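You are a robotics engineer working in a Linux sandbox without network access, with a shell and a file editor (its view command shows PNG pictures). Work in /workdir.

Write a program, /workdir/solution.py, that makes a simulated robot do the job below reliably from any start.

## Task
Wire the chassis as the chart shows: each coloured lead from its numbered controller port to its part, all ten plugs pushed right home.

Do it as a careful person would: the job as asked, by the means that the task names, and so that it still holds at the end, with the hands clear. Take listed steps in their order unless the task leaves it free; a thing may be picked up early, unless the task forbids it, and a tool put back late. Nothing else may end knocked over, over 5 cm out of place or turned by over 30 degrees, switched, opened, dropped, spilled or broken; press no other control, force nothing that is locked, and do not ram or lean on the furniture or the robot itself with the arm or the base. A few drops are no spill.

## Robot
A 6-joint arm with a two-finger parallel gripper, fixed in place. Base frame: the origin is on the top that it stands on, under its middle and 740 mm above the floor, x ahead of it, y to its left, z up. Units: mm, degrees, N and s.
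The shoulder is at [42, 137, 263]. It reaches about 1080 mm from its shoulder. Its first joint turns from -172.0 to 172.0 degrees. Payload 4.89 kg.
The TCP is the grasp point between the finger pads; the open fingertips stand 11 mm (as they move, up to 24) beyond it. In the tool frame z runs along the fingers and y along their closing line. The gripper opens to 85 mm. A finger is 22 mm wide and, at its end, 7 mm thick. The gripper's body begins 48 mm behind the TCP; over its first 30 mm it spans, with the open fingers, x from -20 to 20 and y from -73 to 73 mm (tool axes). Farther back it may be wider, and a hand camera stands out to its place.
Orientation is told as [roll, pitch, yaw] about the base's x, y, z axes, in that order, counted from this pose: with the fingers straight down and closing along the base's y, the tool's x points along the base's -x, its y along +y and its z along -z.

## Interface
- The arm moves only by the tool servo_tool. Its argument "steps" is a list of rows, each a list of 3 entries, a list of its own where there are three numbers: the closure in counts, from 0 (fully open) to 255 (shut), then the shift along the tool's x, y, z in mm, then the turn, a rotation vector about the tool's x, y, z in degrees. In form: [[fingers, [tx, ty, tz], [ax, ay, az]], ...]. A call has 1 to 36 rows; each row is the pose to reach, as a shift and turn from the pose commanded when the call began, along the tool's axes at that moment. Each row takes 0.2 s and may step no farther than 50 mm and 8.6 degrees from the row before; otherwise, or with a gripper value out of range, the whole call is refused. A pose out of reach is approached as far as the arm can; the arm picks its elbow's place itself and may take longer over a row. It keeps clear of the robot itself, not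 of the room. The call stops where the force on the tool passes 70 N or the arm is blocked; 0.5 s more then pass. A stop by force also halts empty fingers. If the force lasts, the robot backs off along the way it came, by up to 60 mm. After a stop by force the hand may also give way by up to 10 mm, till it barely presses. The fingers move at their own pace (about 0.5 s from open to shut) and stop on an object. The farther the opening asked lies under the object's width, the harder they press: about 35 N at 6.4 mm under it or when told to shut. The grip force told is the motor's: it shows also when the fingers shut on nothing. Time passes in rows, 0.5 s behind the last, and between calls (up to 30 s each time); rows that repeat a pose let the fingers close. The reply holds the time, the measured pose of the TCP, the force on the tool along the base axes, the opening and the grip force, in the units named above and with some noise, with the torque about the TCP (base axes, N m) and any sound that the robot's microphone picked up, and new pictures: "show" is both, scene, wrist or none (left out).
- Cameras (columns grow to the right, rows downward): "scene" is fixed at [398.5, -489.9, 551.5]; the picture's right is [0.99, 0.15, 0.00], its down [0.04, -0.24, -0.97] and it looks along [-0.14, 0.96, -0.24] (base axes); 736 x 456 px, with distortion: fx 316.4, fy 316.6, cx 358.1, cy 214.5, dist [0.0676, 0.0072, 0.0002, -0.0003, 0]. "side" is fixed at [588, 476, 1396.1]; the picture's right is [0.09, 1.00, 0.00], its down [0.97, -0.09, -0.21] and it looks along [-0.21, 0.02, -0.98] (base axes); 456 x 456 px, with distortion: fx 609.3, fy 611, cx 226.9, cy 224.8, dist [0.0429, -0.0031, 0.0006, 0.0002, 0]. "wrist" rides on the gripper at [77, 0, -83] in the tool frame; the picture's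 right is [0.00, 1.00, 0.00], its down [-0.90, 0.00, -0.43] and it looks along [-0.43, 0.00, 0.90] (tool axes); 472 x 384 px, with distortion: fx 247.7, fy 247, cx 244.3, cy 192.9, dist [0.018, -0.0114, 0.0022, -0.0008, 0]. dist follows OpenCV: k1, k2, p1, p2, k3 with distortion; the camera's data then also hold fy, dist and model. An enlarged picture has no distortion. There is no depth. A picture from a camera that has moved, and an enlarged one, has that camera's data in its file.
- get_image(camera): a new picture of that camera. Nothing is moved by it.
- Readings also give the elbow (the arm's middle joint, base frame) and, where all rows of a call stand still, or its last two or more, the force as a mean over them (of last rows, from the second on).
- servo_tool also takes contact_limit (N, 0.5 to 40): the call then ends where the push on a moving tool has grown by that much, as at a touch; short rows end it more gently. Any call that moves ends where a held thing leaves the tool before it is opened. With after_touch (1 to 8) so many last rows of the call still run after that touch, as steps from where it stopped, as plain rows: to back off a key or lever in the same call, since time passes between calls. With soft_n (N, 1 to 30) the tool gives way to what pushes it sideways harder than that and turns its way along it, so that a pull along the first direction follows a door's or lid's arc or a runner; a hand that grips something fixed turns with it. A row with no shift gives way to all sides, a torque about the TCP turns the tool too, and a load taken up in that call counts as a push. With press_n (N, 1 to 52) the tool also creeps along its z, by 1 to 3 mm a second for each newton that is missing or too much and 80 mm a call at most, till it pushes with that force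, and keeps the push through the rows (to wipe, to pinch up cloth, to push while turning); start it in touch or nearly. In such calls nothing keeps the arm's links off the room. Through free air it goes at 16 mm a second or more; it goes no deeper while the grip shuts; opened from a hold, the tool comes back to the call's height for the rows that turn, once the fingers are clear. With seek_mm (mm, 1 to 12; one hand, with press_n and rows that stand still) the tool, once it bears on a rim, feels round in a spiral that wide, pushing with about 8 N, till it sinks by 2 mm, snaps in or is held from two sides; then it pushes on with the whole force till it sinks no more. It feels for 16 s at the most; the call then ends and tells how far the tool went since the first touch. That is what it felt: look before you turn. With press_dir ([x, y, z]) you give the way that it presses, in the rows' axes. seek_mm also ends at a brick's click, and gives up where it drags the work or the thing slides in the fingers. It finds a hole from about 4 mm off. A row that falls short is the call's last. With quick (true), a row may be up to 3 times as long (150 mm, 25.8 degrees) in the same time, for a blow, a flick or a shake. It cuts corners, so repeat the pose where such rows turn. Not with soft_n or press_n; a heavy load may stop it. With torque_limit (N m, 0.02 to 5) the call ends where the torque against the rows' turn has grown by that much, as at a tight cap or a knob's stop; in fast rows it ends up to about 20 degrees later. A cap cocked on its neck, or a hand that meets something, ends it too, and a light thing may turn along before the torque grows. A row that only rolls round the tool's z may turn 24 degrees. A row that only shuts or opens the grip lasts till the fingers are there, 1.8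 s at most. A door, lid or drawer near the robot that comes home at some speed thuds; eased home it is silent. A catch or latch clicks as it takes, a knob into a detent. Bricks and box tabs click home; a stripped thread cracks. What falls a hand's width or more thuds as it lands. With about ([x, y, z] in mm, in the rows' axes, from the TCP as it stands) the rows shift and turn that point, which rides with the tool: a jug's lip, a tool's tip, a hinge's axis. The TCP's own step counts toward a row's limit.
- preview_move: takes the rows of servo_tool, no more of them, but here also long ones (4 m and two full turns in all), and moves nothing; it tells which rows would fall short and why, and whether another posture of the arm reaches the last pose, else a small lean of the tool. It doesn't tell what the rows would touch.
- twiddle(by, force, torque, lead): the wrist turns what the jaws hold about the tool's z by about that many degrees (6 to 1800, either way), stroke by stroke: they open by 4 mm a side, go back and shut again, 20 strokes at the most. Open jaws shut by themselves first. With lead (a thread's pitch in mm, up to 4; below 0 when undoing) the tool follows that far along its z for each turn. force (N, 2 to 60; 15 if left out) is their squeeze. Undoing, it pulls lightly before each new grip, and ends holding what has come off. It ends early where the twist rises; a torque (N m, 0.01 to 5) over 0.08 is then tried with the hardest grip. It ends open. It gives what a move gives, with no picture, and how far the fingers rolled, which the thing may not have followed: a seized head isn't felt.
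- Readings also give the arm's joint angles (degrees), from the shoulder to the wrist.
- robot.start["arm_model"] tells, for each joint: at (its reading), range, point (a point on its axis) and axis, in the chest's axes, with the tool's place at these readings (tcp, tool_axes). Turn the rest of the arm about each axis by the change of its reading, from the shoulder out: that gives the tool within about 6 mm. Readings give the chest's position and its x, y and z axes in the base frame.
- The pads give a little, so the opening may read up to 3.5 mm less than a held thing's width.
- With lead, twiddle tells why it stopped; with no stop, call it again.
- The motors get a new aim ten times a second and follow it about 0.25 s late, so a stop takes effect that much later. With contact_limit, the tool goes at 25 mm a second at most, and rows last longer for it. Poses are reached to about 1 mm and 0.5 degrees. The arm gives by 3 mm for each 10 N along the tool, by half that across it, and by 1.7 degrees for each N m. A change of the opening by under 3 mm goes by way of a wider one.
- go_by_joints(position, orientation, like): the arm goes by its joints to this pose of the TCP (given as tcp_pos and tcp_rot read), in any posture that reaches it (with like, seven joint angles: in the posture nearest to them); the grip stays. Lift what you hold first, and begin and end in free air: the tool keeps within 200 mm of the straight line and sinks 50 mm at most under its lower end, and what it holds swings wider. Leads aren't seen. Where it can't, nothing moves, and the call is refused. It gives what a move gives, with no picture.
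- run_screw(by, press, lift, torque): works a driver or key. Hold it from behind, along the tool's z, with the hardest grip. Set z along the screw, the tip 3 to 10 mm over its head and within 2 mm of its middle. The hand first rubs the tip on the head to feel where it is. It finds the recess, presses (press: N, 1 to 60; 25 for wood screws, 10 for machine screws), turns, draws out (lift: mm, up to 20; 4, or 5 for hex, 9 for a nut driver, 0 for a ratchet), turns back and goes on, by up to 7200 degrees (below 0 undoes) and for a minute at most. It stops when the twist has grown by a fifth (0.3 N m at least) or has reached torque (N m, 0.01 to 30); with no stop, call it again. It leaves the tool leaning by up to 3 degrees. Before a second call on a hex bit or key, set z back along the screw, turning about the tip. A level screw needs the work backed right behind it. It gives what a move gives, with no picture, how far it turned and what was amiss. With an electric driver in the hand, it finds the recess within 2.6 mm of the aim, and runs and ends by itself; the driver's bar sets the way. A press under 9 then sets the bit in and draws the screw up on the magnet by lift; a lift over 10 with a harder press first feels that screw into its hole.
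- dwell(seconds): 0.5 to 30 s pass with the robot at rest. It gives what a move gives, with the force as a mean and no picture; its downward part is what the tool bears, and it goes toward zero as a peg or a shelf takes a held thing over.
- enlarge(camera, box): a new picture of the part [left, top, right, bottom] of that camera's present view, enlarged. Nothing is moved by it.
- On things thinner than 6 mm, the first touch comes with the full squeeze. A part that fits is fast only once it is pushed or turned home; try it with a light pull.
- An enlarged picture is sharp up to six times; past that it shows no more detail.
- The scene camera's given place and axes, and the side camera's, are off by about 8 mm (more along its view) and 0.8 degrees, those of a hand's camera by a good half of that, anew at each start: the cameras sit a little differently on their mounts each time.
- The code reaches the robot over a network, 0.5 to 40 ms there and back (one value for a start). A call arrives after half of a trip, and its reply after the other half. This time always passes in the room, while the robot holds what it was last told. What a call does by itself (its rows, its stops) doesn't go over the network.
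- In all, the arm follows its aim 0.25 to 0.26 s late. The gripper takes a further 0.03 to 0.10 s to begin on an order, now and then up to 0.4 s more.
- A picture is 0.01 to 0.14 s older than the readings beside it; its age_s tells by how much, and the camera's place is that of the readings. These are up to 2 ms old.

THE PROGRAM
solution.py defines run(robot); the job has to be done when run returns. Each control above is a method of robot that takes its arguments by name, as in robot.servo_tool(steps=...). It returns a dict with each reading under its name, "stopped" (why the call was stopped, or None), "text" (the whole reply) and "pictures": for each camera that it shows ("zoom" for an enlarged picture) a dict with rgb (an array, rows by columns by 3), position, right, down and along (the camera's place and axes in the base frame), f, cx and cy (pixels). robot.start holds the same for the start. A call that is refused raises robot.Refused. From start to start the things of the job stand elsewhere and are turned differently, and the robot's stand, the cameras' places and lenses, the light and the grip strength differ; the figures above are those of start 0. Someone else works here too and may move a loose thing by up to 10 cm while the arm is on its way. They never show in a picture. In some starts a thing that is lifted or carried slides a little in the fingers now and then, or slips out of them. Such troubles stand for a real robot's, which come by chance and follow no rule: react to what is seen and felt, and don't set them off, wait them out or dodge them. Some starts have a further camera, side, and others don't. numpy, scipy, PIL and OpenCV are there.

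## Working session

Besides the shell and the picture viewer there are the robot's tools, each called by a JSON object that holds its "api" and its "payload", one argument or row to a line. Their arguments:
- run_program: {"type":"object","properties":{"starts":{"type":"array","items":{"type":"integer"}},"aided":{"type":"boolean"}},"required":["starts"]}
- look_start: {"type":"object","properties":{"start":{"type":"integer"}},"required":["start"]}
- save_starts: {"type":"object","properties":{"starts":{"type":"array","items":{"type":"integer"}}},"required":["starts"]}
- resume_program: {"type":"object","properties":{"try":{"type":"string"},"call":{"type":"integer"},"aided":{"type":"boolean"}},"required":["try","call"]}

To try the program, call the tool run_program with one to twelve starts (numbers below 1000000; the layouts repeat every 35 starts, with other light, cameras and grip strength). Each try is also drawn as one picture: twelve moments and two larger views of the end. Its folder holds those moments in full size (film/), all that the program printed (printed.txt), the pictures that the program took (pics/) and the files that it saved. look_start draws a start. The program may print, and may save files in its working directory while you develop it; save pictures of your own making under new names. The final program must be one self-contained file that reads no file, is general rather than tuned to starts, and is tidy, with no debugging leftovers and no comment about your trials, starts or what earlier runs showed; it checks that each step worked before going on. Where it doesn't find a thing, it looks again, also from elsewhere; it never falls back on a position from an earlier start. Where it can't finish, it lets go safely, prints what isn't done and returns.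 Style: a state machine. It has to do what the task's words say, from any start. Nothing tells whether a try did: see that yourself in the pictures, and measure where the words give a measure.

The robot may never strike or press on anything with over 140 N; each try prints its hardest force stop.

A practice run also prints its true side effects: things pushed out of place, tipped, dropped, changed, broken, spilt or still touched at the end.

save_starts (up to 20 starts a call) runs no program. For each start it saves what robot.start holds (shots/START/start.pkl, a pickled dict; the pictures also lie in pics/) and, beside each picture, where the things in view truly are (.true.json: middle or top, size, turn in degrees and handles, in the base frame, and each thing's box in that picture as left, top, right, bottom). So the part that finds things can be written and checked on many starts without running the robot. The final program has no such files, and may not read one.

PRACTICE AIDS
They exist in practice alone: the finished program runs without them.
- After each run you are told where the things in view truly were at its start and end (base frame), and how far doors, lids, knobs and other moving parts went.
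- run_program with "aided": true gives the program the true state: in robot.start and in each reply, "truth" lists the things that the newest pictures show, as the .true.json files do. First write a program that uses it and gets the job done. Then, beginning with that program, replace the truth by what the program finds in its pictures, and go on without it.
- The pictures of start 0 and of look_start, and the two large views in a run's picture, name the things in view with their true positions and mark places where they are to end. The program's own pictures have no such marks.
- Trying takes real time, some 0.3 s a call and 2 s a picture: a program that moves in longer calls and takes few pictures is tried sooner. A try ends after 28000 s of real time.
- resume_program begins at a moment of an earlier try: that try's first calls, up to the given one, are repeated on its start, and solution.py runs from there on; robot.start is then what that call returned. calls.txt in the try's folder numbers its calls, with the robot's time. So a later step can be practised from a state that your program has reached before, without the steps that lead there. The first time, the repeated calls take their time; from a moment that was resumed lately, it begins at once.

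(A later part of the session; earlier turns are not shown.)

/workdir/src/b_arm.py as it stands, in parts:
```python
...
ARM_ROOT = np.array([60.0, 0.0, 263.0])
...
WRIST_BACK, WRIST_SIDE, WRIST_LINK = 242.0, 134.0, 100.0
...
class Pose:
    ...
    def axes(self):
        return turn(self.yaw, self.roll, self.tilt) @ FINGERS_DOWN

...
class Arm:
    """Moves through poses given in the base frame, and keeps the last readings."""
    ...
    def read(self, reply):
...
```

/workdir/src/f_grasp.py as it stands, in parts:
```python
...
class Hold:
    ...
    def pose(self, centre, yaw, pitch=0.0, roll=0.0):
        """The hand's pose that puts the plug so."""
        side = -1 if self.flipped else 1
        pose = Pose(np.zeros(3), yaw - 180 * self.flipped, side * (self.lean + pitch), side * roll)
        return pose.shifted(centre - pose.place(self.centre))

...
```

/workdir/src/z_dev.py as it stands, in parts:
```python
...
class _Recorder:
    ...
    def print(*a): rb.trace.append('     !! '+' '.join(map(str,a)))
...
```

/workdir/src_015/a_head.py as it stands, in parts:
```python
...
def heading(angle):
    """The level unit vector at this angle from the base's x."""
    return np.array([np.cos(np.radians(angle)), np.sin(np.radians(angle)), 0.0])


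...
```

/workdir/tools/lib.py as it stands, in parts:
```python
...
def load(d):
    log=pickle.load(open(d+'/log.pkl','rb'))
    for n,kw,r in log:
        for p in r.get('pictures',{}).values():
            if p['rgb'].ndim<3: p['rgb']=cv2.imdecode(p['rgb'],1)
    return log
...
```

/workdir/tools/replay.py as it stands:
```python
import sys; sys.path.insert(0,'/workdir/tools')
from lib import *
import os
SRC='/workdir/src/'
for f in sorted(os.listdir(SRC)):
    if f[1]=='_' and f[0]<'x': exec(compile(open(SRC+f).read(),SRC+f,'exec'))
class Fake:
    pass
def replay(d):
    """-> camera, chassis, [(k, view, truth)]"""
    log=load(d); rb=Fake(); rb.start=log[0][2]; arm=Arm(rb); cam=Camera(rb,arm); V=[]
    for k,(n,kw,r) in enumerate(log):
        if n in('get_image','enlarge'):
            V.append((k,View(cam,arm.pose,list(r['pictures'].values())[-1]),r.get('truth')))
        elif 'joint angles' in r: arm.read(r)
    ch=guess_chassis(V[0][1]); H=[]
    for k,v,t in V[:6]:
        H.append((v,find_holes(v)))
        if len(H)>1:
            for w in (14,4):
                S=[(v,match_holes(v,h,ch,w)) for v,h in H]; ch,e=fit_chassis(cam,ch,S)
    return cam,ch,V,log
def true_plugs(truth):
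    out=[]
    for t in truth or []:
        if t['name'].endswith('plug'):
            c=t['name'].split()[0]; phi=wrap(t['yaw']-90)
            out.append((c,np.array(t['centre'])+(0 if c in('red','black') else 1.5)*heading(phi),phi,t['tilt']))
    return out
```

View /workdir/view/m.png

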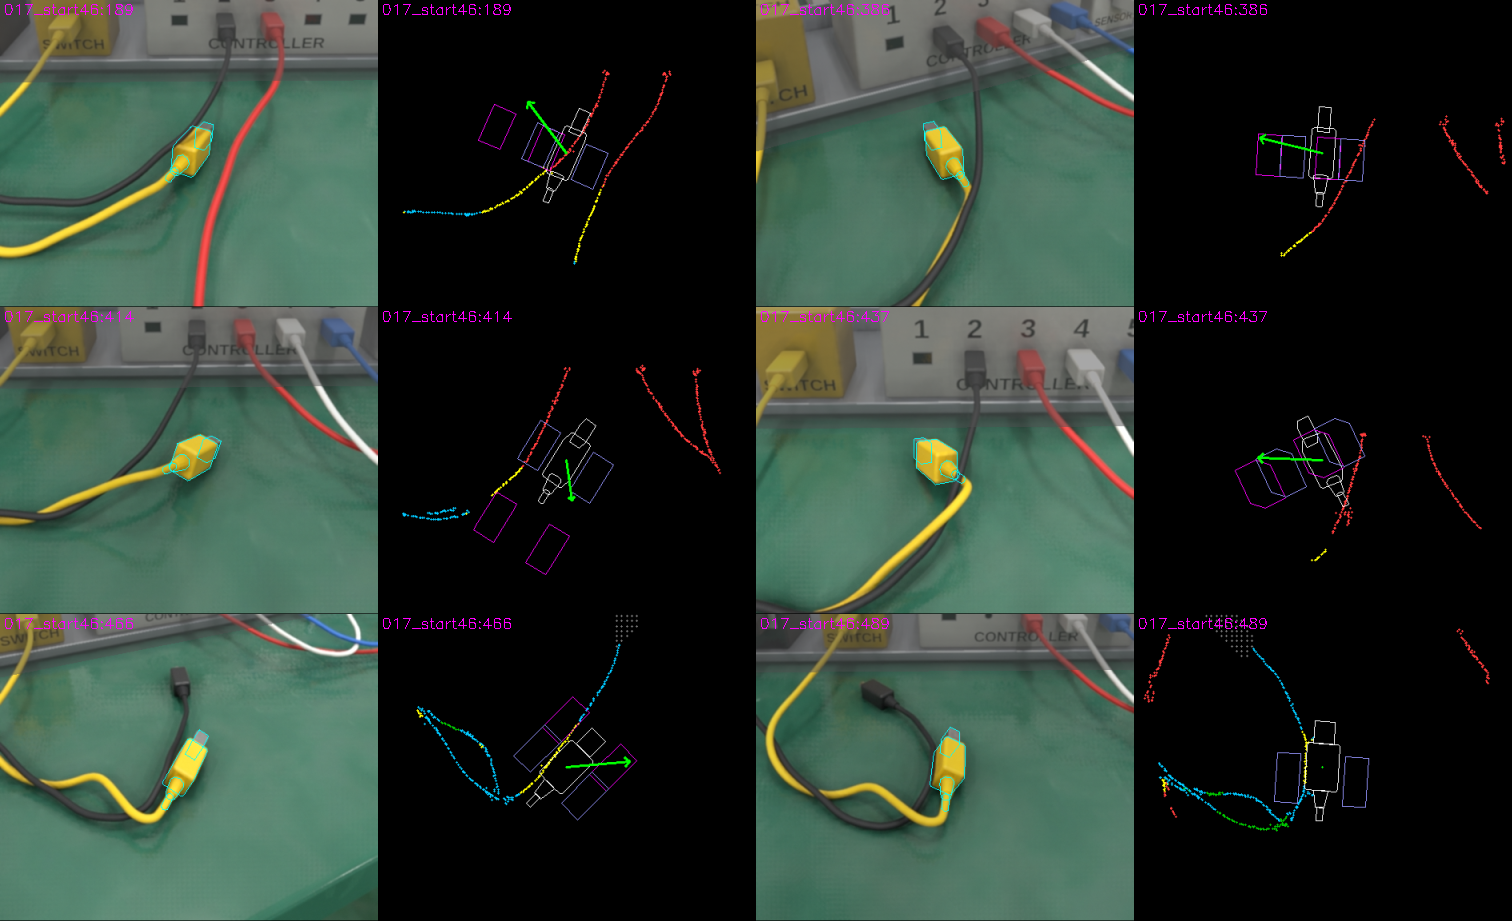

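```bash
cd /workdir && python - <<'EOF'
exec(open('/workdir/tools/insp.py').read().split("if __name__")[0])
np.set_printoptions(precision=0)
def joints(p):
    x,_,z=p.axes.T; wrist=p.pos-WRIST_BACK*z-ARM_ROOT; r=np.hypot(*wrist[:2]); base=np.degrees(np.arctan2(wrist[1],wrist[0])-np.arcsin(WRIST_SIDE/r))
    across=heading(base+90); link=np.cross(across,z); link/=np.linalg.norm(link); w=wrist+ARM_ROOT
    return w,w+WRIST_LINK*link,w+WRIST_LINK*link-WRIST_SIDE*across
log=load('runs/017_start50'); rb=Fake(); rb.start=log[0][2]; arm=Arm(rb)
for k in (256,269):
    arm.read(log[k][2]); p=arm.pose; print(p,joints(p)); print(log[k][2]['text'])
low=[]
for d in sorted(glob.glob('runs/01[67]*')):
    log=pickle.load(open(d+'/log.pkl','rb'))
    for k,(n,kw,r) in enumerate(log):
        if n=='servo_tool':
            arm.read(r); w=joints(arm.pose); low.append((round(w[2][2]),d[5:],k,w[2],round(arm.pose.tilt),round(arm.pose.roll)))
low.sort(key=lambda l:l[0]); seen=set()
for l in low[:400]:
    if (l[1],l[0]//15) not in seen and len(seen)<16: seen.add((l[1],l[0]//15)); print(l)
EOF
```

```text
Pose(pos=array([377., 422., 130.]), yaw=np.float64(-126.21868989591789), tilt=np.float64(54.40004130537696), roll=np.float64(-0.058212277476513974)) (array([261., 263., 271.]), array([207., 233., 193.]), array([271., 116., 193.]))
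time: 519.5
tcp_pos: [377.2, 421.9, 130.5]
tcp_rot: [0.1, -54.4, 53.7]
force: [0.0, -0.2, -0.5]
torque: [0.0, -0.02, 0.03]
grip_width: 25.2
grasp_force: 0.0
joint angles: [28.7, 41.1, 0.0, 144.6, 237.3, 69.8, -15.2]
elbow: [301.3, 141.3, 584.2]
joints allow a turn about the tool's z of: [190.0, -160.0]
the forearm leant on something, up to 144 N
chest position: [0.0, -0.0, 263.2]
chest axes: [[1.0, 0.0, 0.0], [0.0, 1.0, 0.0], [0.0, 0.0, 1.0]]
hardest press of base, trunk or arm so far: 140 N
stops so far: 1
stopped in row 16: the arm was blocked (forearm on something outside); the commanded pose is now the measured one
Pose(pos=array([371., 421., 138.]), yaw=np.float64(-130.02379529809565), tilt=np.float64(55.40199870701927), roll=np.float64(-0.39748392151565415)) (array([244., 268., 275.]), array([193., 237., 194.]), array([263., 123., 194.]))
time: 544.0
tcp_pos: [371.2, 420.9, 137.6]
tcp_rot: [0.7, -55.4, 49.4]
force: [-0.6, 0.7, 0.4]
torque: [-0.01, 0.0, 0.02]
grip_width: 26.4
grasp_force: 0.0
joint angles: [31.2, 41.0, 0.0, 145.1, 240.1, 74.4, -10.6]
elbow: [295.4, 149.8, 580.7]
joints allow a turn about the tool's z of: [180.0, -160.0]
the forearm leant on something, up to 274 N
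chest position: [0.0, -0.0, 263.2]
chest axes: [[1.0, 0.0, 0.0], [0.0, 1.0, 0.0], [0.0, 0.0, 1.0]]
hardest press of base, trunk or arm so far: 140 N
stops so far: 2
stopped in row 19: the arm was blocked (forearm on something outside); the commanded pose is now the measured one
(177, '017_start38', 126, array([299., 219., 177.]), 36, 0)
(182, '017_start38', 125, array([297., 216., 182.]), 36, 0)
(193, '017_start50', 256, array([271., 116., 193.]), 54, 0)
(213, '017_start38', 147, array([371., 175., 213.]), 25, 0)
(216, '017_start49', 189, array([363., 146., 216.]), 26, 0)
(225, '017_start38', 121, array([271., 205., 225.]), 36, 0)
(231, '017_start46', 180, array([581., 478., 231.]), 35, -58)
(240, '017_start45', 315, array([436., 553., 240.]), 16, 0)
(240, '017_start46', 452, array([273., 195., 240.]), -13, 13)
(242, '016_start2', 322, array([430., 554., 242.]), 15, 0)
(242, '017_start55', 214, array([365., 237., 242.]), 15, 0)
(243, '016_start13', 96, array([387., 204., 243.]), 15, 0)
(243, '017_start38', 129, array([288., 214., 243.]), 36, 0)
(243, '017_start44', 187, array([420., 560., 243.]), 15, 0)
(244, '017_start42', 318, array([416., 563., 244.]), 15, 0)
(244, '017_start49', 156, array([389., 187., 244.]), 15, 0)
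```

```bash
cd /workdir && ls && wc -l src/* && cat build.sh && cat src/a_head.py src/b_arm.py
```

```text
__pycache__
build.sh
pics
runs
shots
solution.py
src
src_012
src_015
start0
tools
view
   69 src/a_head.py
  155 src/b_arm.py
   90 src/c_cam.py
  112 src/d_chassis.py
   16 src/dev_log.py
  257 src/e_plugs.py
   30 src/exp1.py
   87 src/exp2.py
   13 src/exp3.py
   97 src/f_cables.py
  284 src/f_grasp.py
   87 src/g_chart.py
  388 src/h_job.py
   62 src/z_dev.py
 1747 total
#!/bin/bash
cd /workdir
cat src/[a-h]_*.py > solution.py
[ "$1" = final ] || cat src/z_dev.py $2 >> solution.py
python -m py_compile solution.py && wc -l solution.py
"""Wire the chassis as its chart shows.

All seeing is done with the wrist camera, which is first calibrated on the row of sockets.
The job is a state machine (class Job); each state checks its own result and names the next.
Units: mm, degrees, N.
"""
import itertools
from collections import Counter
from dataclasses import dataclass, replace
from functools import lru_cache

import cv2
import numpy as np
from scipy import ndimage
from scipy.optimize import least_squares, minimize
from scipy.sparse.csgraph import connected_components
from scipy.spatial.distance import cdist
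from scipy.spatial.transform import Rotation

# ------------------------------------------------------------------ the parts

# Each socket's place along the chassis' front, counted from port 3, and its kind.
SOCKETS = {
    "FAN": (-242.0, "round"), "SWITCH": (-160.0, "flat"),
    1: (-72.0, "flat"), 2: (-36.0, "round"), 3: (0.0, "round"), 4: (36.0, "flat"), 5: (72.0, "flat"),
    "SENSOR": (143.0, "flat"), "DISPLAY": (213.0, "flat"), "POWER": (293.0, "round"),
}
SOCKET_HEIGHT = 48.0
HOLE_AREA = {"round": 33.0, "flat": 117.0}

# The chassis' bulk as ranges (before its front, along it, above the bench): the parts and the tray.
CHASSIS_BULK = (((-120, 1), (-295, 338), (0, 114)), ((-120, 12), (-335, 375), (0, 20)))

# Each lead's kind of plug and its cable's length.
LEADS = {"yellow": ("flat", 230.0), "white": ("flat", 230.0), "blue": ("flat", 260.0),
         "black": ("round", 330.0), "red": ("round", 370.0)}
PLUG_LENGTH, PLUG_HEIGHT, RELIEF_LENGTH, CABLE_RADIUS = 28.0, 14.0, 10.0, 1.9
PLUG_WIDTH = {"round": 14.0, "flat": 17.0}
TIP_LENGTH = {"round": 10.0, "flat": 13.0}

UP = np.array([0.0, 0.0, 1.0])


def heading(angle):
    """The level unit vector at this angle from the base's x."""
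    return np.array([np.cos(np.radians(angle)), np.sin(np.radians(angle)), 0.0])


def wrap(angle):
    return (angle + 180.0) % 360.0 - 180.0


def ramp(value, zero, one):
    return np.clip((value - zero) / (one - zero), 0, 1)


def corners(ranges):
    return np.array(list(itertools.product(*ranges)), float)


def turn(yaw, roll, pitch):
    return Rotation.from_euler("ZXY", [yaw, roll, pitch], degrees=True).as_matrix()


def angles_of(matrix):
    """Yaw, roll and pitch as `turn` takes them."""
    return Rotation.from_matrix(matrix).as_euler("ZXY", degrees=True)


# ------------------------------------------------------------------ the arm

FINGERS_DOWN = np.diag([1.0, -1.0, -1.0])
ARM_ROOT = np.array([60.0, 0.0, 263.0])
SHOULDER_SIDE, UPPER_ARM, FOREARM = 138.0, 425.0, 392.0
WRIST_BACK, WRIST_SIDE, WRIST_LINK = 242.0, 134.0, 100.0
ROLL_JOINT_LIMIT, LEAST_SPAN = 170.0, 180.0
EASY_REACH = 860.0
ELBOW_LIMIT = -72.0  # a wall stands close behind the robot
OPEN, SHUT = 85.0, 0.0
FINGER_REACH, FINGER_HALF_WIDTH, PAD_THICKNESS, FINGER_THICKNESS = 24.0, 11.0, 7.0, 14.0


def finger_boxes(opening):
    """The pads, their backings and the knuckles, as ranges along the tool's axes."""
    end = FINGER_REACH - 13 * (opening / OPEN) ** 2
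    half, gap = FINGER_HALF_WIDTH, opening / 2
    one = [((-half, half), (gap, gap + PAD_THICKNESS), (end - 38, end)),
           ((-half, half), (gap, gap + FINGER_THICKNESS), (end - 38, end - 8)),
           ((-19, 19), (gap, gap + 26), (-48, end - 38))]
    return one + [(x, (-y[1], -y[0]), z) for x, y, z in one]


@dataclass(frozen=True)
class Pose:
    """A pose of the TCP. The camera stands out toward `yaw`, which counts on through whole turns;
    `tilt` leans the hand toward the camera's side and `roll` across that."""
    pos: np.ndarray
    yaw: float
    tilt: float = 0.0
    roll: float = 0.0

    @property
    def axes(self):
        return turn(self.yaw, self.roll, self.tilt) @ FINGERS_DOWN

    def place(self, points):
        """Where points given in the tool's frame lie."""
        return self.pos + points @ self.axes.T

    def shifted(self, by):
        return replace(self, pos=self.pos + by)

    def at_height(self, z):
        return replace(self, pos=np.array([self.pos[0], self.pos[1], z]))

    def toward(self, other, share):
        return Pose(self.pos + share * (other.pos - self.pos), self.yaw + share * (other.yaw - self.yaw),
                    self.tilt + share * (other.tilt - self.tilt), self.roll + share * (other.roll - self.roll))

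    def posture(self):
        """The elbow's x and the last joint's angle in this pose; None where it is out of reach."""
        x, _, z = self.axes.T
        wrist = self.pos - WRIST_BACK * z - ARM_ROOT
        radius = np.hypot(wrist[0], wrist[1])
        if radius < 1.3 * WRIST_SIDE:
            return None
        base = np.degrees(np.arctan2(wrist[1], wrist[0]) - np.arcsin(WRIST_SIDE / radius))
        ahead, across = heading(base), heading(base + 90)
        link = np.cross(across, z)
        link /= np.linalg.norm(link)
        out, up = (wrist + WRIST_LINK * link) @ ahead, (wrist + WRIST_LINK * link)[2]
        span = np.hypot(out, up)
        if not LEAST_SPAN < span < UPPER_ARM + FOREARM - 15:
            return None
        lean = np.arctan2(out, up) - np.arccos((UPPER_ARM ** 2 + span ** 2 - FOREARM ** 2) / (2 * UPPER_ARM * span))
        elbow = ARM_ROOT + SHOULDER_SIDE * across + UPPER_ARM * np.sin(lean) * ahead
        upright = base - 180 - self.yaw
        return elbow[0], upright + wrap(np.degrees(np.arctan2(np.cross(link, x) @ z, link @ x)) - upright)

    def reachable(self):
        posture = self.posture()
        return posture is not None and posture[0] > ELBOW_LIMIT and abs(posture[1]) < ROLL_JOINT_LIMIT


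def rows_along(way, step=45.0, swing=8.0):
    """The poses that follow the first of `way`, at most `step` mm and `swing` degrees apart."""
    poses = []
    for a, b in zip(way, way[1:]):
        angle = np.linalg.norm([b.yaw - a.yaw, b.tilt - a.tilt, b.roll - a.roll])
        if abs(a.roll) > 3 or abs(b.roll) > 3:
            angle *= 1.3
        count = max(1, int(np.ceil(max(np.linalg.norm(b.pos - a.pos) / step, angle / swing))))
        poses += [a.toward(b, k / count) for k in range(1, count + 1)]
    return poses


def passable(way):
    return all(pose.reachable() for pose in rows_along(way, 45.0, 30.0))


class Arm:
    """Moves through poses given in the base frame, and keeps the last readings."""

    def __init__(self, robot):
        self.robot = robot
        self.opening = OPEN
        self.read(robot.start)

    def read(self, reply):
        self.reply = reply
        rot = Rotation.from_euler("xyz", reply["tcp_rot"], degrees=True).as_matrix()
        yaw, roll, tilt = angles_of(rot @ np.diag([-1.0, 1.0, -1.0]) @ FINGERS_DOWN)
        joints = reply["joint angles"]
        upright = joints[0] - 180 - joints[-1]
        self.pose = Pose(np.array(reply["tcp_pos"], float), upright + wrap(yaw - upright), tilt, roll)
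        return reply

    @property
    def width(self):
        return self.reply["grip_width"]

    @property
    def force(self):
        return np.array(self.reply.get("mean force", self.reply["force"]), float)

    def send(self, poses, **options):
        """One call through these poses. Returns why it stopped early, or None."""
        start, axes = self.pose.pos, self.pose.axes
        closure = int(round(np.clip(255 * (1 - self.opening / OPEN), 0, 255)))
        rows = [[closure, (axes.T @ (p.pos - start)).tolist(),
                 Rotation.from_matrix(axes.T @ p.axes).as_rotvec(degrees=True).tolist()] for p in poses]
        return self.read(self.robot.servo_tool(steps=rows, show="none", **options))["stopped"]

    def move(self, *way, step=45.0, swing=8.0, rest=0, **options):
        """Go through the poses of `way` in rows of at most `step` mm and `swing` degrees, then
        stand for `rest` rows. Returns why it stopped early, or None."""
        poses = rows_along((self.pose,) + way, step, swing)
        poses += poses[-1:] * rest
        while poses:
            count = 1
            while count < min(36, len(poses)) and abs(poses[count].yaw - self.pose.yaw) < 160:
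                count += 1
            stopped = self.send(poses[:count], **options)
            poses = poses[count:]
            if stopped:
                return stopped
            if poses:
                bridge = rows_along((self.pose, poses[0]), 49.0, 8.4)
                if len(bridge) > 3:
                    return "the arm fell behind"
                poses[:1] = bridge
        return None

    def settle(self, pose, within=0.5, tries=3):
        """Correct what is left of a move, till the TCP is this near the pose."""
        for _ in range(tries):
            if np.linalg.norm(pose.pos - self.pose.pos) <= within or self.move(pose, step=10.0):
                break

    def grip(self, opening):
        self.opening = opening
        self.send([self.pose] * 3)
```

```bash
cd /workdir && cat src/h_job.py
```

```text
# ------------------------------------------------------------------ the job

SNAG_FORCE = 4.5
# The most that a plug may seem to stand off home when it has just been pushed in, and may creep out after that.
HOME_GAP, HOME_CREEP = 2.3, 0.7
MOST_TRIES, MOST_CHECKS, MOST_REFUSALS = 14, 8, 8
# Where the chassis is looked for: the TCP's place and the hand's tilt.
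SEARCH_VIEWS = [((340, 500, 170), 35), ((400, 500, 190), 35), ((370, 380, 180), 35), ((370, 620, 180), 35),
                ((460, 500, 220), 30), ((460, 330, 220), 30), ((460, 680, 220), 30)]
# Views of the sockets that calibrate the camera: place along the chassis, height, yaw, tilt, roll.
CALIBRATION_VIEWS = [(200, 100, 25, 42, 0), (40, 105, 0, 35, -25), (0, 80, 0, 22, 0), (-40, 105, 0, 35, 25),
                     (-170, 100, -28, 42, 0)]
# The camera's places for reading the chart, before the chassis, along it and up, and the zoom.
CHART_VIEWS = [(45, 40, 385, 1.3), (10, 110, 380, 1.3), (10, -40, 380, 1.3), (80, 40, 450, 1.5), (45, 40, 385, 1.0),
               (45, 200, 400, 1.0), (45, -150, 400, 1.0)]
# Views of the bench, before the chassis and along it, and the hand's yaw. The later ones serve while a
# plug is missing.
SURVEY_VIEWS = [(200, -220, -3), (200, 20, -3), (200, 260, -3), (290, 140, -3), (290, -100, -3), (40, -120, -90),
                (40, 20, -90), (40, 160, -90), (270, 380, -3), (150, 140, -3), (150, -100, -3), (40, -180, -270),
                (270, -360, -3)]
# The camera's places for a close look at a plug, from the plug. They keep the bench's glare away from it.
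CLOSE_VIEWS = [(100, 75, 190), (185, 0, 170), (100, -75, 190)]
VIEW_SIDES = (0, -25, -50, -75, -100, -300, -270)


class Job:
    """Each state does one step, checks it and returns the next state."""

    def __init__(self, robot):
        self.arm = Arm(robot)
        self.camera = Camera(robot, self.arm)
        self.chassis = None
        self.wiring, self.partners = {}, {}
        self.filled, self.fast, self.seats = set(), set(), {}
        self.tries, self.checks, self.refusals = Counter(), 0, 0
        self.failed = {name: Counter() for name in SOCKETS}
        self.phantoms = []
        self.socket = self.plug = self.other_end = self.grasp = None

    # ---- helpers

    def travel(self, goal, rest=1):
        """Go to a pose, above everything on the bench. Returns why it stopped early, or None."""
        here = self.arm.pose
        way = [pose.at_height(max(pose.pos[2], CLEAR_HEIGHT)) for pose in (here, goal)]
        if not passable(way):
            way.insert(1, Pose(self.chassis.point(200, 0, 200), np.clip((here.yaw + goal.yaw) / 2, -200, -60)))
        if way[0].pos[2] < here.pos[2] + 1:
            way.pop(0)
        return self.arm.move(*way, *([goal] if goal.pos[2] < CLEAR_HEIGHT else []), rest=rest)

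    def view_from(self, pose, point, zoom):
        """An enlarged view of a point from a pose; None if the arm can't get there."""
        self.arm.opening = OPEN
        return self.camera.look_at(point, zoom) if pose.reachable() and not self.travel(pose) else None

    def sight(self, view):
        wired = [seated(self.chassis, name, self.wiring[name]) for name in self.filled]
        return Sight(view, self.arm.width, self.chassis, wired)

    def close_sights(self, point, attempt):
        """Sights of a point on the bench, from the first side that the arm can take the most of them from."""
        sides = [[self.camera.pose_to_see(point, point + turn(yaw, 0, 0) @ place, yaw) for place in CLOSE_VIEWS]
                 for yaw in self.chassis.yaw + np.array([(0, -25, 25)[attempt % 3], *VIEW_SIDES])]
        poses = max(sides, key=lambda poses: sum(pose.reachable() for pose in poses))
        return [self.sight(view) for view in (self.view_from(pose, point, 2.0) for pose in poses) if view]

    def seat_gap(self, name):
        """How far the plug in a socket stands off home; None if no view shows one there."""
        point = seated(self.chassis, name, self.wiring[name]).centre
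        for along, yaw in ((-85, -90), (85, -270), (-150, -90), (150, -270)):
            place = self.chassis.point(48, SOCKETS[name][0] + along, 220)
            view = self.view_from(self.camera.pose_to_see(point, place, self.chassis.yaw + yaw), point, 2.5)
            gap = view and measure_gap(Sight(view, self.arm.width, self.chassis), self.chassis, name, self.wiring[name])
            if gap is not None:
                return gap
        return None

    def held_centre(self):
        return self.arm.pose.place(self.grasp.hold.centre)

    def holds_plug(self):
        return self.arm.opening == SHUT and self.arm.width > PLUG_HEIGHT - 3

    def let_go(self):
        """Open just enough and draw the fingers back the way they point."""
        arm = self.arm
        arm.grip(max(arm.width, PLUG_HEIGHT) + 5.5)
        back = arm.pose.shifted(-25 * arm.pose.axes[:, 2])
        clear = back.at_height(max(back.pos[2], 105.0))
        if arm.move(back, clear, step=12.0, contact_limit=SNAG_FORCE):
            arm.move(arm.pose.shifted(-8 * UP))
            arm.grip(min(arm.opening + 20, OPEN))
            arm.move(clear, step=12.0, contact_limit=2 * SNAG_FORCE)

    def set_back(self, why):
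        print(f"{self.wiring[self.socket]} plug for {self.socket}: {why}")

    # ---- states

    def locate(self):
        """Find the chassis, and calibrate the camera on its sockets."""
        arm = self.arm
        height = max(arm.pose.pos[2], 340.0)
        bearing = np.degrees(np.arctan2(*(arm.pose.pos - ARM_ROOT)[1::-1]))
        outward = replace(arm.pose, pos=ARM_ROOT + 560 * heading(bearing - np.clip(bearing - 60, -10, 10)))
        arm.move(arm.pose.at_height(height), outward.at_height(height), Pose(np.array([340.0, 500.0, 330.0]), -90))
        for place, tilt in SEARCH_VIEWS:
            arm.move(Pose(np.array(place, float), 0, tilt), rest=1)
            view = self.camera.look()
            chassis = guess_chassis(view)
            if chassis is None:
                continue
            seen = [(view, find_holes(view))]
            for along, up, yaw, tilt, roll in CALIBRATION_VIEWS:
                pose = Pose(chassis.point(75, along, up), chassis.yaw + yaw, tilt, roll)
                if pose.reachable() and not arm.move(pose, rest=1):
                    view = self.camera.look()
                    seen.append((view, find_holes(view)))
                for within in (14, 4):
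                    sightings = [(view, match_holes(view, holes, chassis, within)) for view, holes in seen]
                    chassis, misfit = fit_chassis(self.camera, chassis, sightings)
            arm.move(arm.pose.at_height(170))
            if misfit < 0.5 and sum(len(found) for _, found in sightings) >= 18:
                self.chassis = chassis
                return self.read
            self.camera.set_error(np.zeros(6))
        print("The chassis was not found.")
        return self.finish

    def read(self):
        """Read from the chart, which stands behind the chassis, which lead joins which port and part."""
        for out, along, up, zoom in CHART_VIEWS:
            point = self.chassis.point(-265, along, 115)
            pose = self.camera.pose_to_see(point, self.chassis.point(out, along, up), self.chassis.yaw, below=10)
            view = self.view_from(pose, point, zoom)
            rows = view and read_chart(view.rgb[::-1, ::-1])
            if rows:
                for port, colour, part in rows:
                    self.wiring.update({port: colour, part: colour})
                    self.partners.update({port: part, part: port})
                return self.survey
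        print("The chart could not be read.")
        return self.finish

    def survey(self):
        """Find the loose plugs and choose the one to wire next."""
        wanted = [name for name in self.wiring if name not in self.filled and self.tries[name] < MOST_TRIES]
        if not wanted:
            return self.check
        needed = Counter(self.wiring[name] for name in self.wiring if name not in self.filled)
        found = {colour: [] for colour in needed}
        first = sorted(SURVEY_VIEWS[:3], key=lambda view: view[1], reverse=self.chassis.local(self.arm.pose.pos)[1] > 0)
        self.arm.opening = OPEN
        for index, (out, along, yaw) in enumerate(first + SURVEY_VIEWS[3:]):
            if index >= 3 and all(sum(likeness > 0.6 for likeness, _ in found[colour]) >= count
                                  for colour, count in needed.items()):
                break
            poses = [Pose(self.chassis.point(out, along, 200), self.chassis.yaw + yaw - less, 15)
                     for less in (0, 17, 37, 62)]
            poses = [pose for pose in poses if pose.reachable()]
            if not poses or self.travel(poses[0]):
                continue
            sight = self.sight(self.camera.look())
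            for colour in found:
                fresh = [(likeness - 0.15 * sum(other.colour == colour and np.linalg.norm(other.centre - plug.centre) < 15
                                                for other in self.phantoms), plug)
                         for likeness, plug in find_plugs(sight, self.chassis, colour)]
                found[colour] = distinct(found[colour] + fresh)

        loose = {}
        for colour, plugs in found.items():
            plugs = [plug for likeness, plug in plugs[:needed[colour]] if likeness > 0.2]
            plugs.sort(key=lambda plug: self.chassis.local(plug.centre)[1])
            sockets = [name for name in SOCKETS if self.wiring[name] == colour and name not in self.filled]
            if len(plugs) == 1:
                sockets.sort(key=lambda name: np.linalg.norm(self.chassis.socket(name) - plugs[0].centre))
            loose.update((name, plug) for name, plug in zip(sockets, plugs) if name in wanted)
        if not loose:
            return self.check
        self.socket = next_socket(self.wiring, self.partners, loose, frozenset(self.filled), self.chassis, self.tries)
        self.plug, self.other_end = loose[self.socket], loose.get(self.partners[self.socket])
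        self.tries[self.socket] += 1
        return self.inspect

    def inspect(self):
        """Measure the chosen plug and what lies round it, and plan the grasp."""
        chassis, rough, partner = self.chassis, self.plug, self.partners[self.socket]
        sights = self.close_sights(rough.centre, self.tries[self.socket] - 1)
        self.plug = plug = measure_plug(sights, chassis, rough) if len(sights) > 1 else None
        if plug is None:
            self.phantoms.append(rough)
            self.set_back("not there at a close look")
            return self.survey
        clutter = find_clutter(sights, chassis, plug)

        # The plug should swing round to its socket the way that leaves its cable in a plain loop.
        yaws = [chassis.yaw + wrap(plug.yaw - chassis.yaw)]
        side = np.sign(SOCKETS[self.socket][0] - SOCKETS[partner][0])
        if side * (yaws[0] - chassis.yaw) > 120:
            yaws.insert(0, yaws[0] - 360 * side)
        anchor = chassis.socket(partner) if partner in self.filled else None
        pull = plan_pull(plug, clutter, chassis, self.filled)
        grasp = plan_grasp(plug, yaws, clutter, chassis, self.filled, self.socket, anchor, self.failed[self.socket])
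        self.grasp = (pull or grasp) if self.tries[self.socket] % 5 == 0 else (grasp or pull)
        if self.grasp is None:
            self.set_back("the fingers can't get at it")
            return self.survey
        return self.take

    def take(self):
        """Bring the fingers beside the plug, or its cable, and shut them."""
        arm, grasp = self.arm, self.grasp
        arm.opening = grasp.opening
        above = grasp.way[0].shifted(-60 * grasp.way[0].axes[:, 2])
        self.failed[self.socket][grasp.manner] += 1
        if self.travel(above, rest=0):
            self.set_back("the way to it is blocked")
            self.failed[self.socket][grasp.hold.flipped] += 1
            return self.survey
        arm.settle(above)
        for goal in grasp.way:
            far = np.linalg.norm(goal.pos - arm.pose.pos)
            stopped = far > 4.5 and (arm.move(goal.toward(arm.pose, 4 / far), step=8.0, contact_limit=5.0)
                                     or arm.move(goal, step=1.5, contact_limit=4.0))
            if stopped and np.linalg.norm(goal.pos - arm.pose.pos) > 3.5:
                self.set_back("the fingers met something")
                self.let_go()
                return self.survey
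            if stopped:
                arm.move(arm.pose.shifted(0.8 * UP))
        centre = arm.pose.axes.T @ (self.plug.centre - arm.pose.pos) * [1, 0, 1]
        self.grasp = replace(grasp, hold=replace(grasp.hold, centre=centre))
        arm.grip(SHUT)
        widths = (2 * CABLE_RADIUS,) if grasp.manner == BY_CABLE else (PLUG_WIDTH[self.plug.kind], PLUG_HEIGHT)
        if any(abs(arm.width - width) < 1.5 for width in widths):
            return self.insert if grasp.manner == IN_SOCKET else self.draw_out
        self.set_back(f"the fingers shut to {arm.width:.1f} mm")
        self.let_go()
        return self.survey

    def draw_out(self):
        """Slide the plug out from among the other cables."""
        arm, grasp = self.arm, self.grasp
        lifted, stopped = arm.pose.shifted(DRAG_HEIGHT * UP), None
        if grasp.escape.any():
            stopped = arm.move(lifted, lifted.shifted(grasp.escape), step=10.0, contact_limit=SNAG_FORCE)
        if stopped:
            self.set_back("it caught on something")
            arm.move(arm.pose.toward(lifted, 0.5), step=10.0, contact_limit=SNAG_FORCE)
        if stopped or not grasp.free:
            self.let_go()
            return self.survey
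        return self.carry if abs(arm.width - PLUG_WIDTH[self.plug.kind]) < 1.5 else self.tip_over

    def tip_over(self):
        """Lay a flat plug that was taken by its broad sides down on one of them, before its socket."""
        hold, chassis = self.grasp.hold, self.chassis
        centre = chassis.point(150, SOCKETS[self.socket][0], 28)
        above = centre + (CARRY_HEIGHT - 28) * UP
        for roll in (58, -58) if self.tries[self.socket] % 2 else (-58, 58):
            way = [self.arm.pose.shifted((above - self.held_centre()) * UP), hold.pose(above, chassis.yaw),
                   hold.pose(above, chassis.yaw, roll=roll), hold.pose(centre, chassis.yaw, roll=roll)]
            if passable(way):
                self.arm.move(*way[:2], step=15.0, swing=6.0, contact_limit=SNAG_FORCE)
                if np.linalg.norm(self.held_centre() - above) < 10:
                    self.arm.move(*way[2:], step=15.0, contact_limit=SNAG_FORCE)
                    self.let_go()
                    return self.survey
                break
        return self.put_down

    def carry(self):
        """Bring the plug before its socket. A lead that would trail through the others is lifted whole."""
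        arm, start = self.arm, self.arm.pose
        way = carry_way(self.grasp.hold, start, self.chassis, self.socket, self.plug.kind)
        if self.other_end and trails(self.other_end, self.chassis, self.socket):
            height = LEADS[self.plug.colour][1] + 50
            high = carry_way(self.grasp.hold, start, self.chassis, self.socket, self.plug.kind, height)
            way = high if passable([start] + high) else way
        stopped = arm.move(*way, step=15.0, swing=6.0, contact_limit=SNAG_FORCE)
        if not self.holds_plug():
            self.set_back("it slipped out of the fingers")
            self.let_go()
            return self.survey
        if stopped:
            self.set_back("its lead caught on something")
            arm.move(arm.pose.toward(start.at_height(arm.pose.pos[2]), 0.25), step=15.0, contact_limit=SNAG_FORCE)
            return self.put_down
        arm.settle(way[-1], within=0.4)
        return self.insert

    def insert(self):
        """Feel the plug into its socket, push it home and try it with a light pull."""
        arm, out = self.arm, self.chassis.out
        arm.move(arm.pose.shifted(-(TIP_LENGTH[self.plug.kind] + 14) * out), step=2.0, contact_limit=4.0)
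        if self.holds_plug():
            arm.send([arm.pose] * 3, press_n=18.0, press_dir=(arm.pose.axes.T @ -out).tolist(), seek_mm=6.0)
            arm.move(arm.pose.shifted(-10 * out), step=1.0, contact_limit=14.0)
            home = arm.pose
            fast = arm.move(home.shifted(4 * out), step=0.5, contact_limit=2.5) and (arm.pose.pos - home.pos) @ out < 1.5
            if fast and self.holds_plug() and self.chassis.local(self.held_centre())[0] < PLUG_LENGTH / 2 + 7:
                self.fast.add(self.socket)
        if self.socket in self.fast or not self.holds_plug():
            self.let_go()
            return self.confirm
        self.set_back("it did not go home")
        arm.move(arm.pose.shifted(35 * out), step=5.0, contact_limit=25.0)
        return self.put_down

    def confirm(self):
        """Look at the plug that was let go at its socket, and note how it sits there."""
        gap = self.seats[self.socket] = self.seat_gap(self.socket)
        if gap is None or gap > HOME_GAP:
            self.fast.discard(self.socket)
        if gap is None:
            self.filled.discard(self.socket)
            self.set_back("it is not in its socket")
        else:
            self.filled.add(self.socket)
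            self.phantoms.clear()
        return self.survey

    def put_down(self):
        """Lay the held plug on the bench in the open."""
        arm, hold = self.arm, self.grasp.hold
        self.filled.discard(self.socket)
        if self.holds_plug():
            out, along, up = self.chassis.local(self.held_centre())
            above = hold.pose(self.chassis.point(np.clip(out, 120, 200), along, up), hold.yaw(arm.pose))
            if passable([arm.pose, above]):
                arm.move(above, step=15.0, contact_limit=SNAG_FORCE)
            arm.move(arm.pose.shifted(min(PLUG_HEIGHT / 2 + 2 - up, 0) * UP), step=5.0, contact_limit=SNAG_FORCE)
        self.let_go()
        return self.survey

    def check(self):
        """Look at every socket: is its plug there, and right home?"""
        gaps = {name: self.seat_gap(name) for name in SOCKETS}
        self.filled = {name for name, gap in gaps.items() if gap is not None}
        self.fast = {name for name in self.fast & self.filled if gaps[name] < self.seats[name] + HOME_CREEP}
        self.checks += 1
        if self.checks == MOST_CHECKS:
            return self.finish
        if self.filled - self.fast:
            self.socket = max(self.filled - self.fast, key=gaps.get)
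            self.plug = seated(self.chassis, self.socket, self.wiring[self.socket], gaps[self.socket])
            return self.reseat
        return self.finish if len(self.filled) == len(SOCKETS) else self.survey

    def reseat(self):
        """Plan to take hold of a plug that is in its socket but not home, to push it again."""
        self.set_back("it is not right home")
        hold = Hold.planned(False, 15.0, 4.0, -2.0)
        self.grasp = Grasp(hold, [hold.pose(self.plug.centre, self.plug.yaw)], PLUG_WIDTH[self.plug.kind] + 6,
                           np.zeros(3), True, IN_SOCKET)
        return self.take

    def recover(self):
        """After a refused call: lay down what is held, and begin again from what can be seen."""
        if self.arm.opening == SHUT:
            self.put_down()
        return self.survey if self.wiring else self.read if self.chassis else self.locate

    def finish(self):
        """Take the hand away."""
        if self.chassis:
            self.travel(Pose(self.chassis.point(220, 0, 260), self.chassis.yaw - 3), rest=0)
        return None

    def run(self):
        """Go from state to state, and tell at the end what isn't done."""
        state = self.locate
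        while state:
            try:
                state = state()
            except self.arm.robot.Refused as refusal:
                print(f"A call was refused: {refusal}")
                self.refusals += 1
                state = self.recover if self.refusals < MOST_REFUSALS else None
        if self.arm.opening == SHUT:
            self.arm.grip(OPEN / 2)
        missing = [str(name) for name in SOCKETS if name not in self.fast]
        print("Not done: the plugs of " + ", ".join(missing) if missing else "All ten plugs are home.")


def run(robot):
    Job(robot).run()
```

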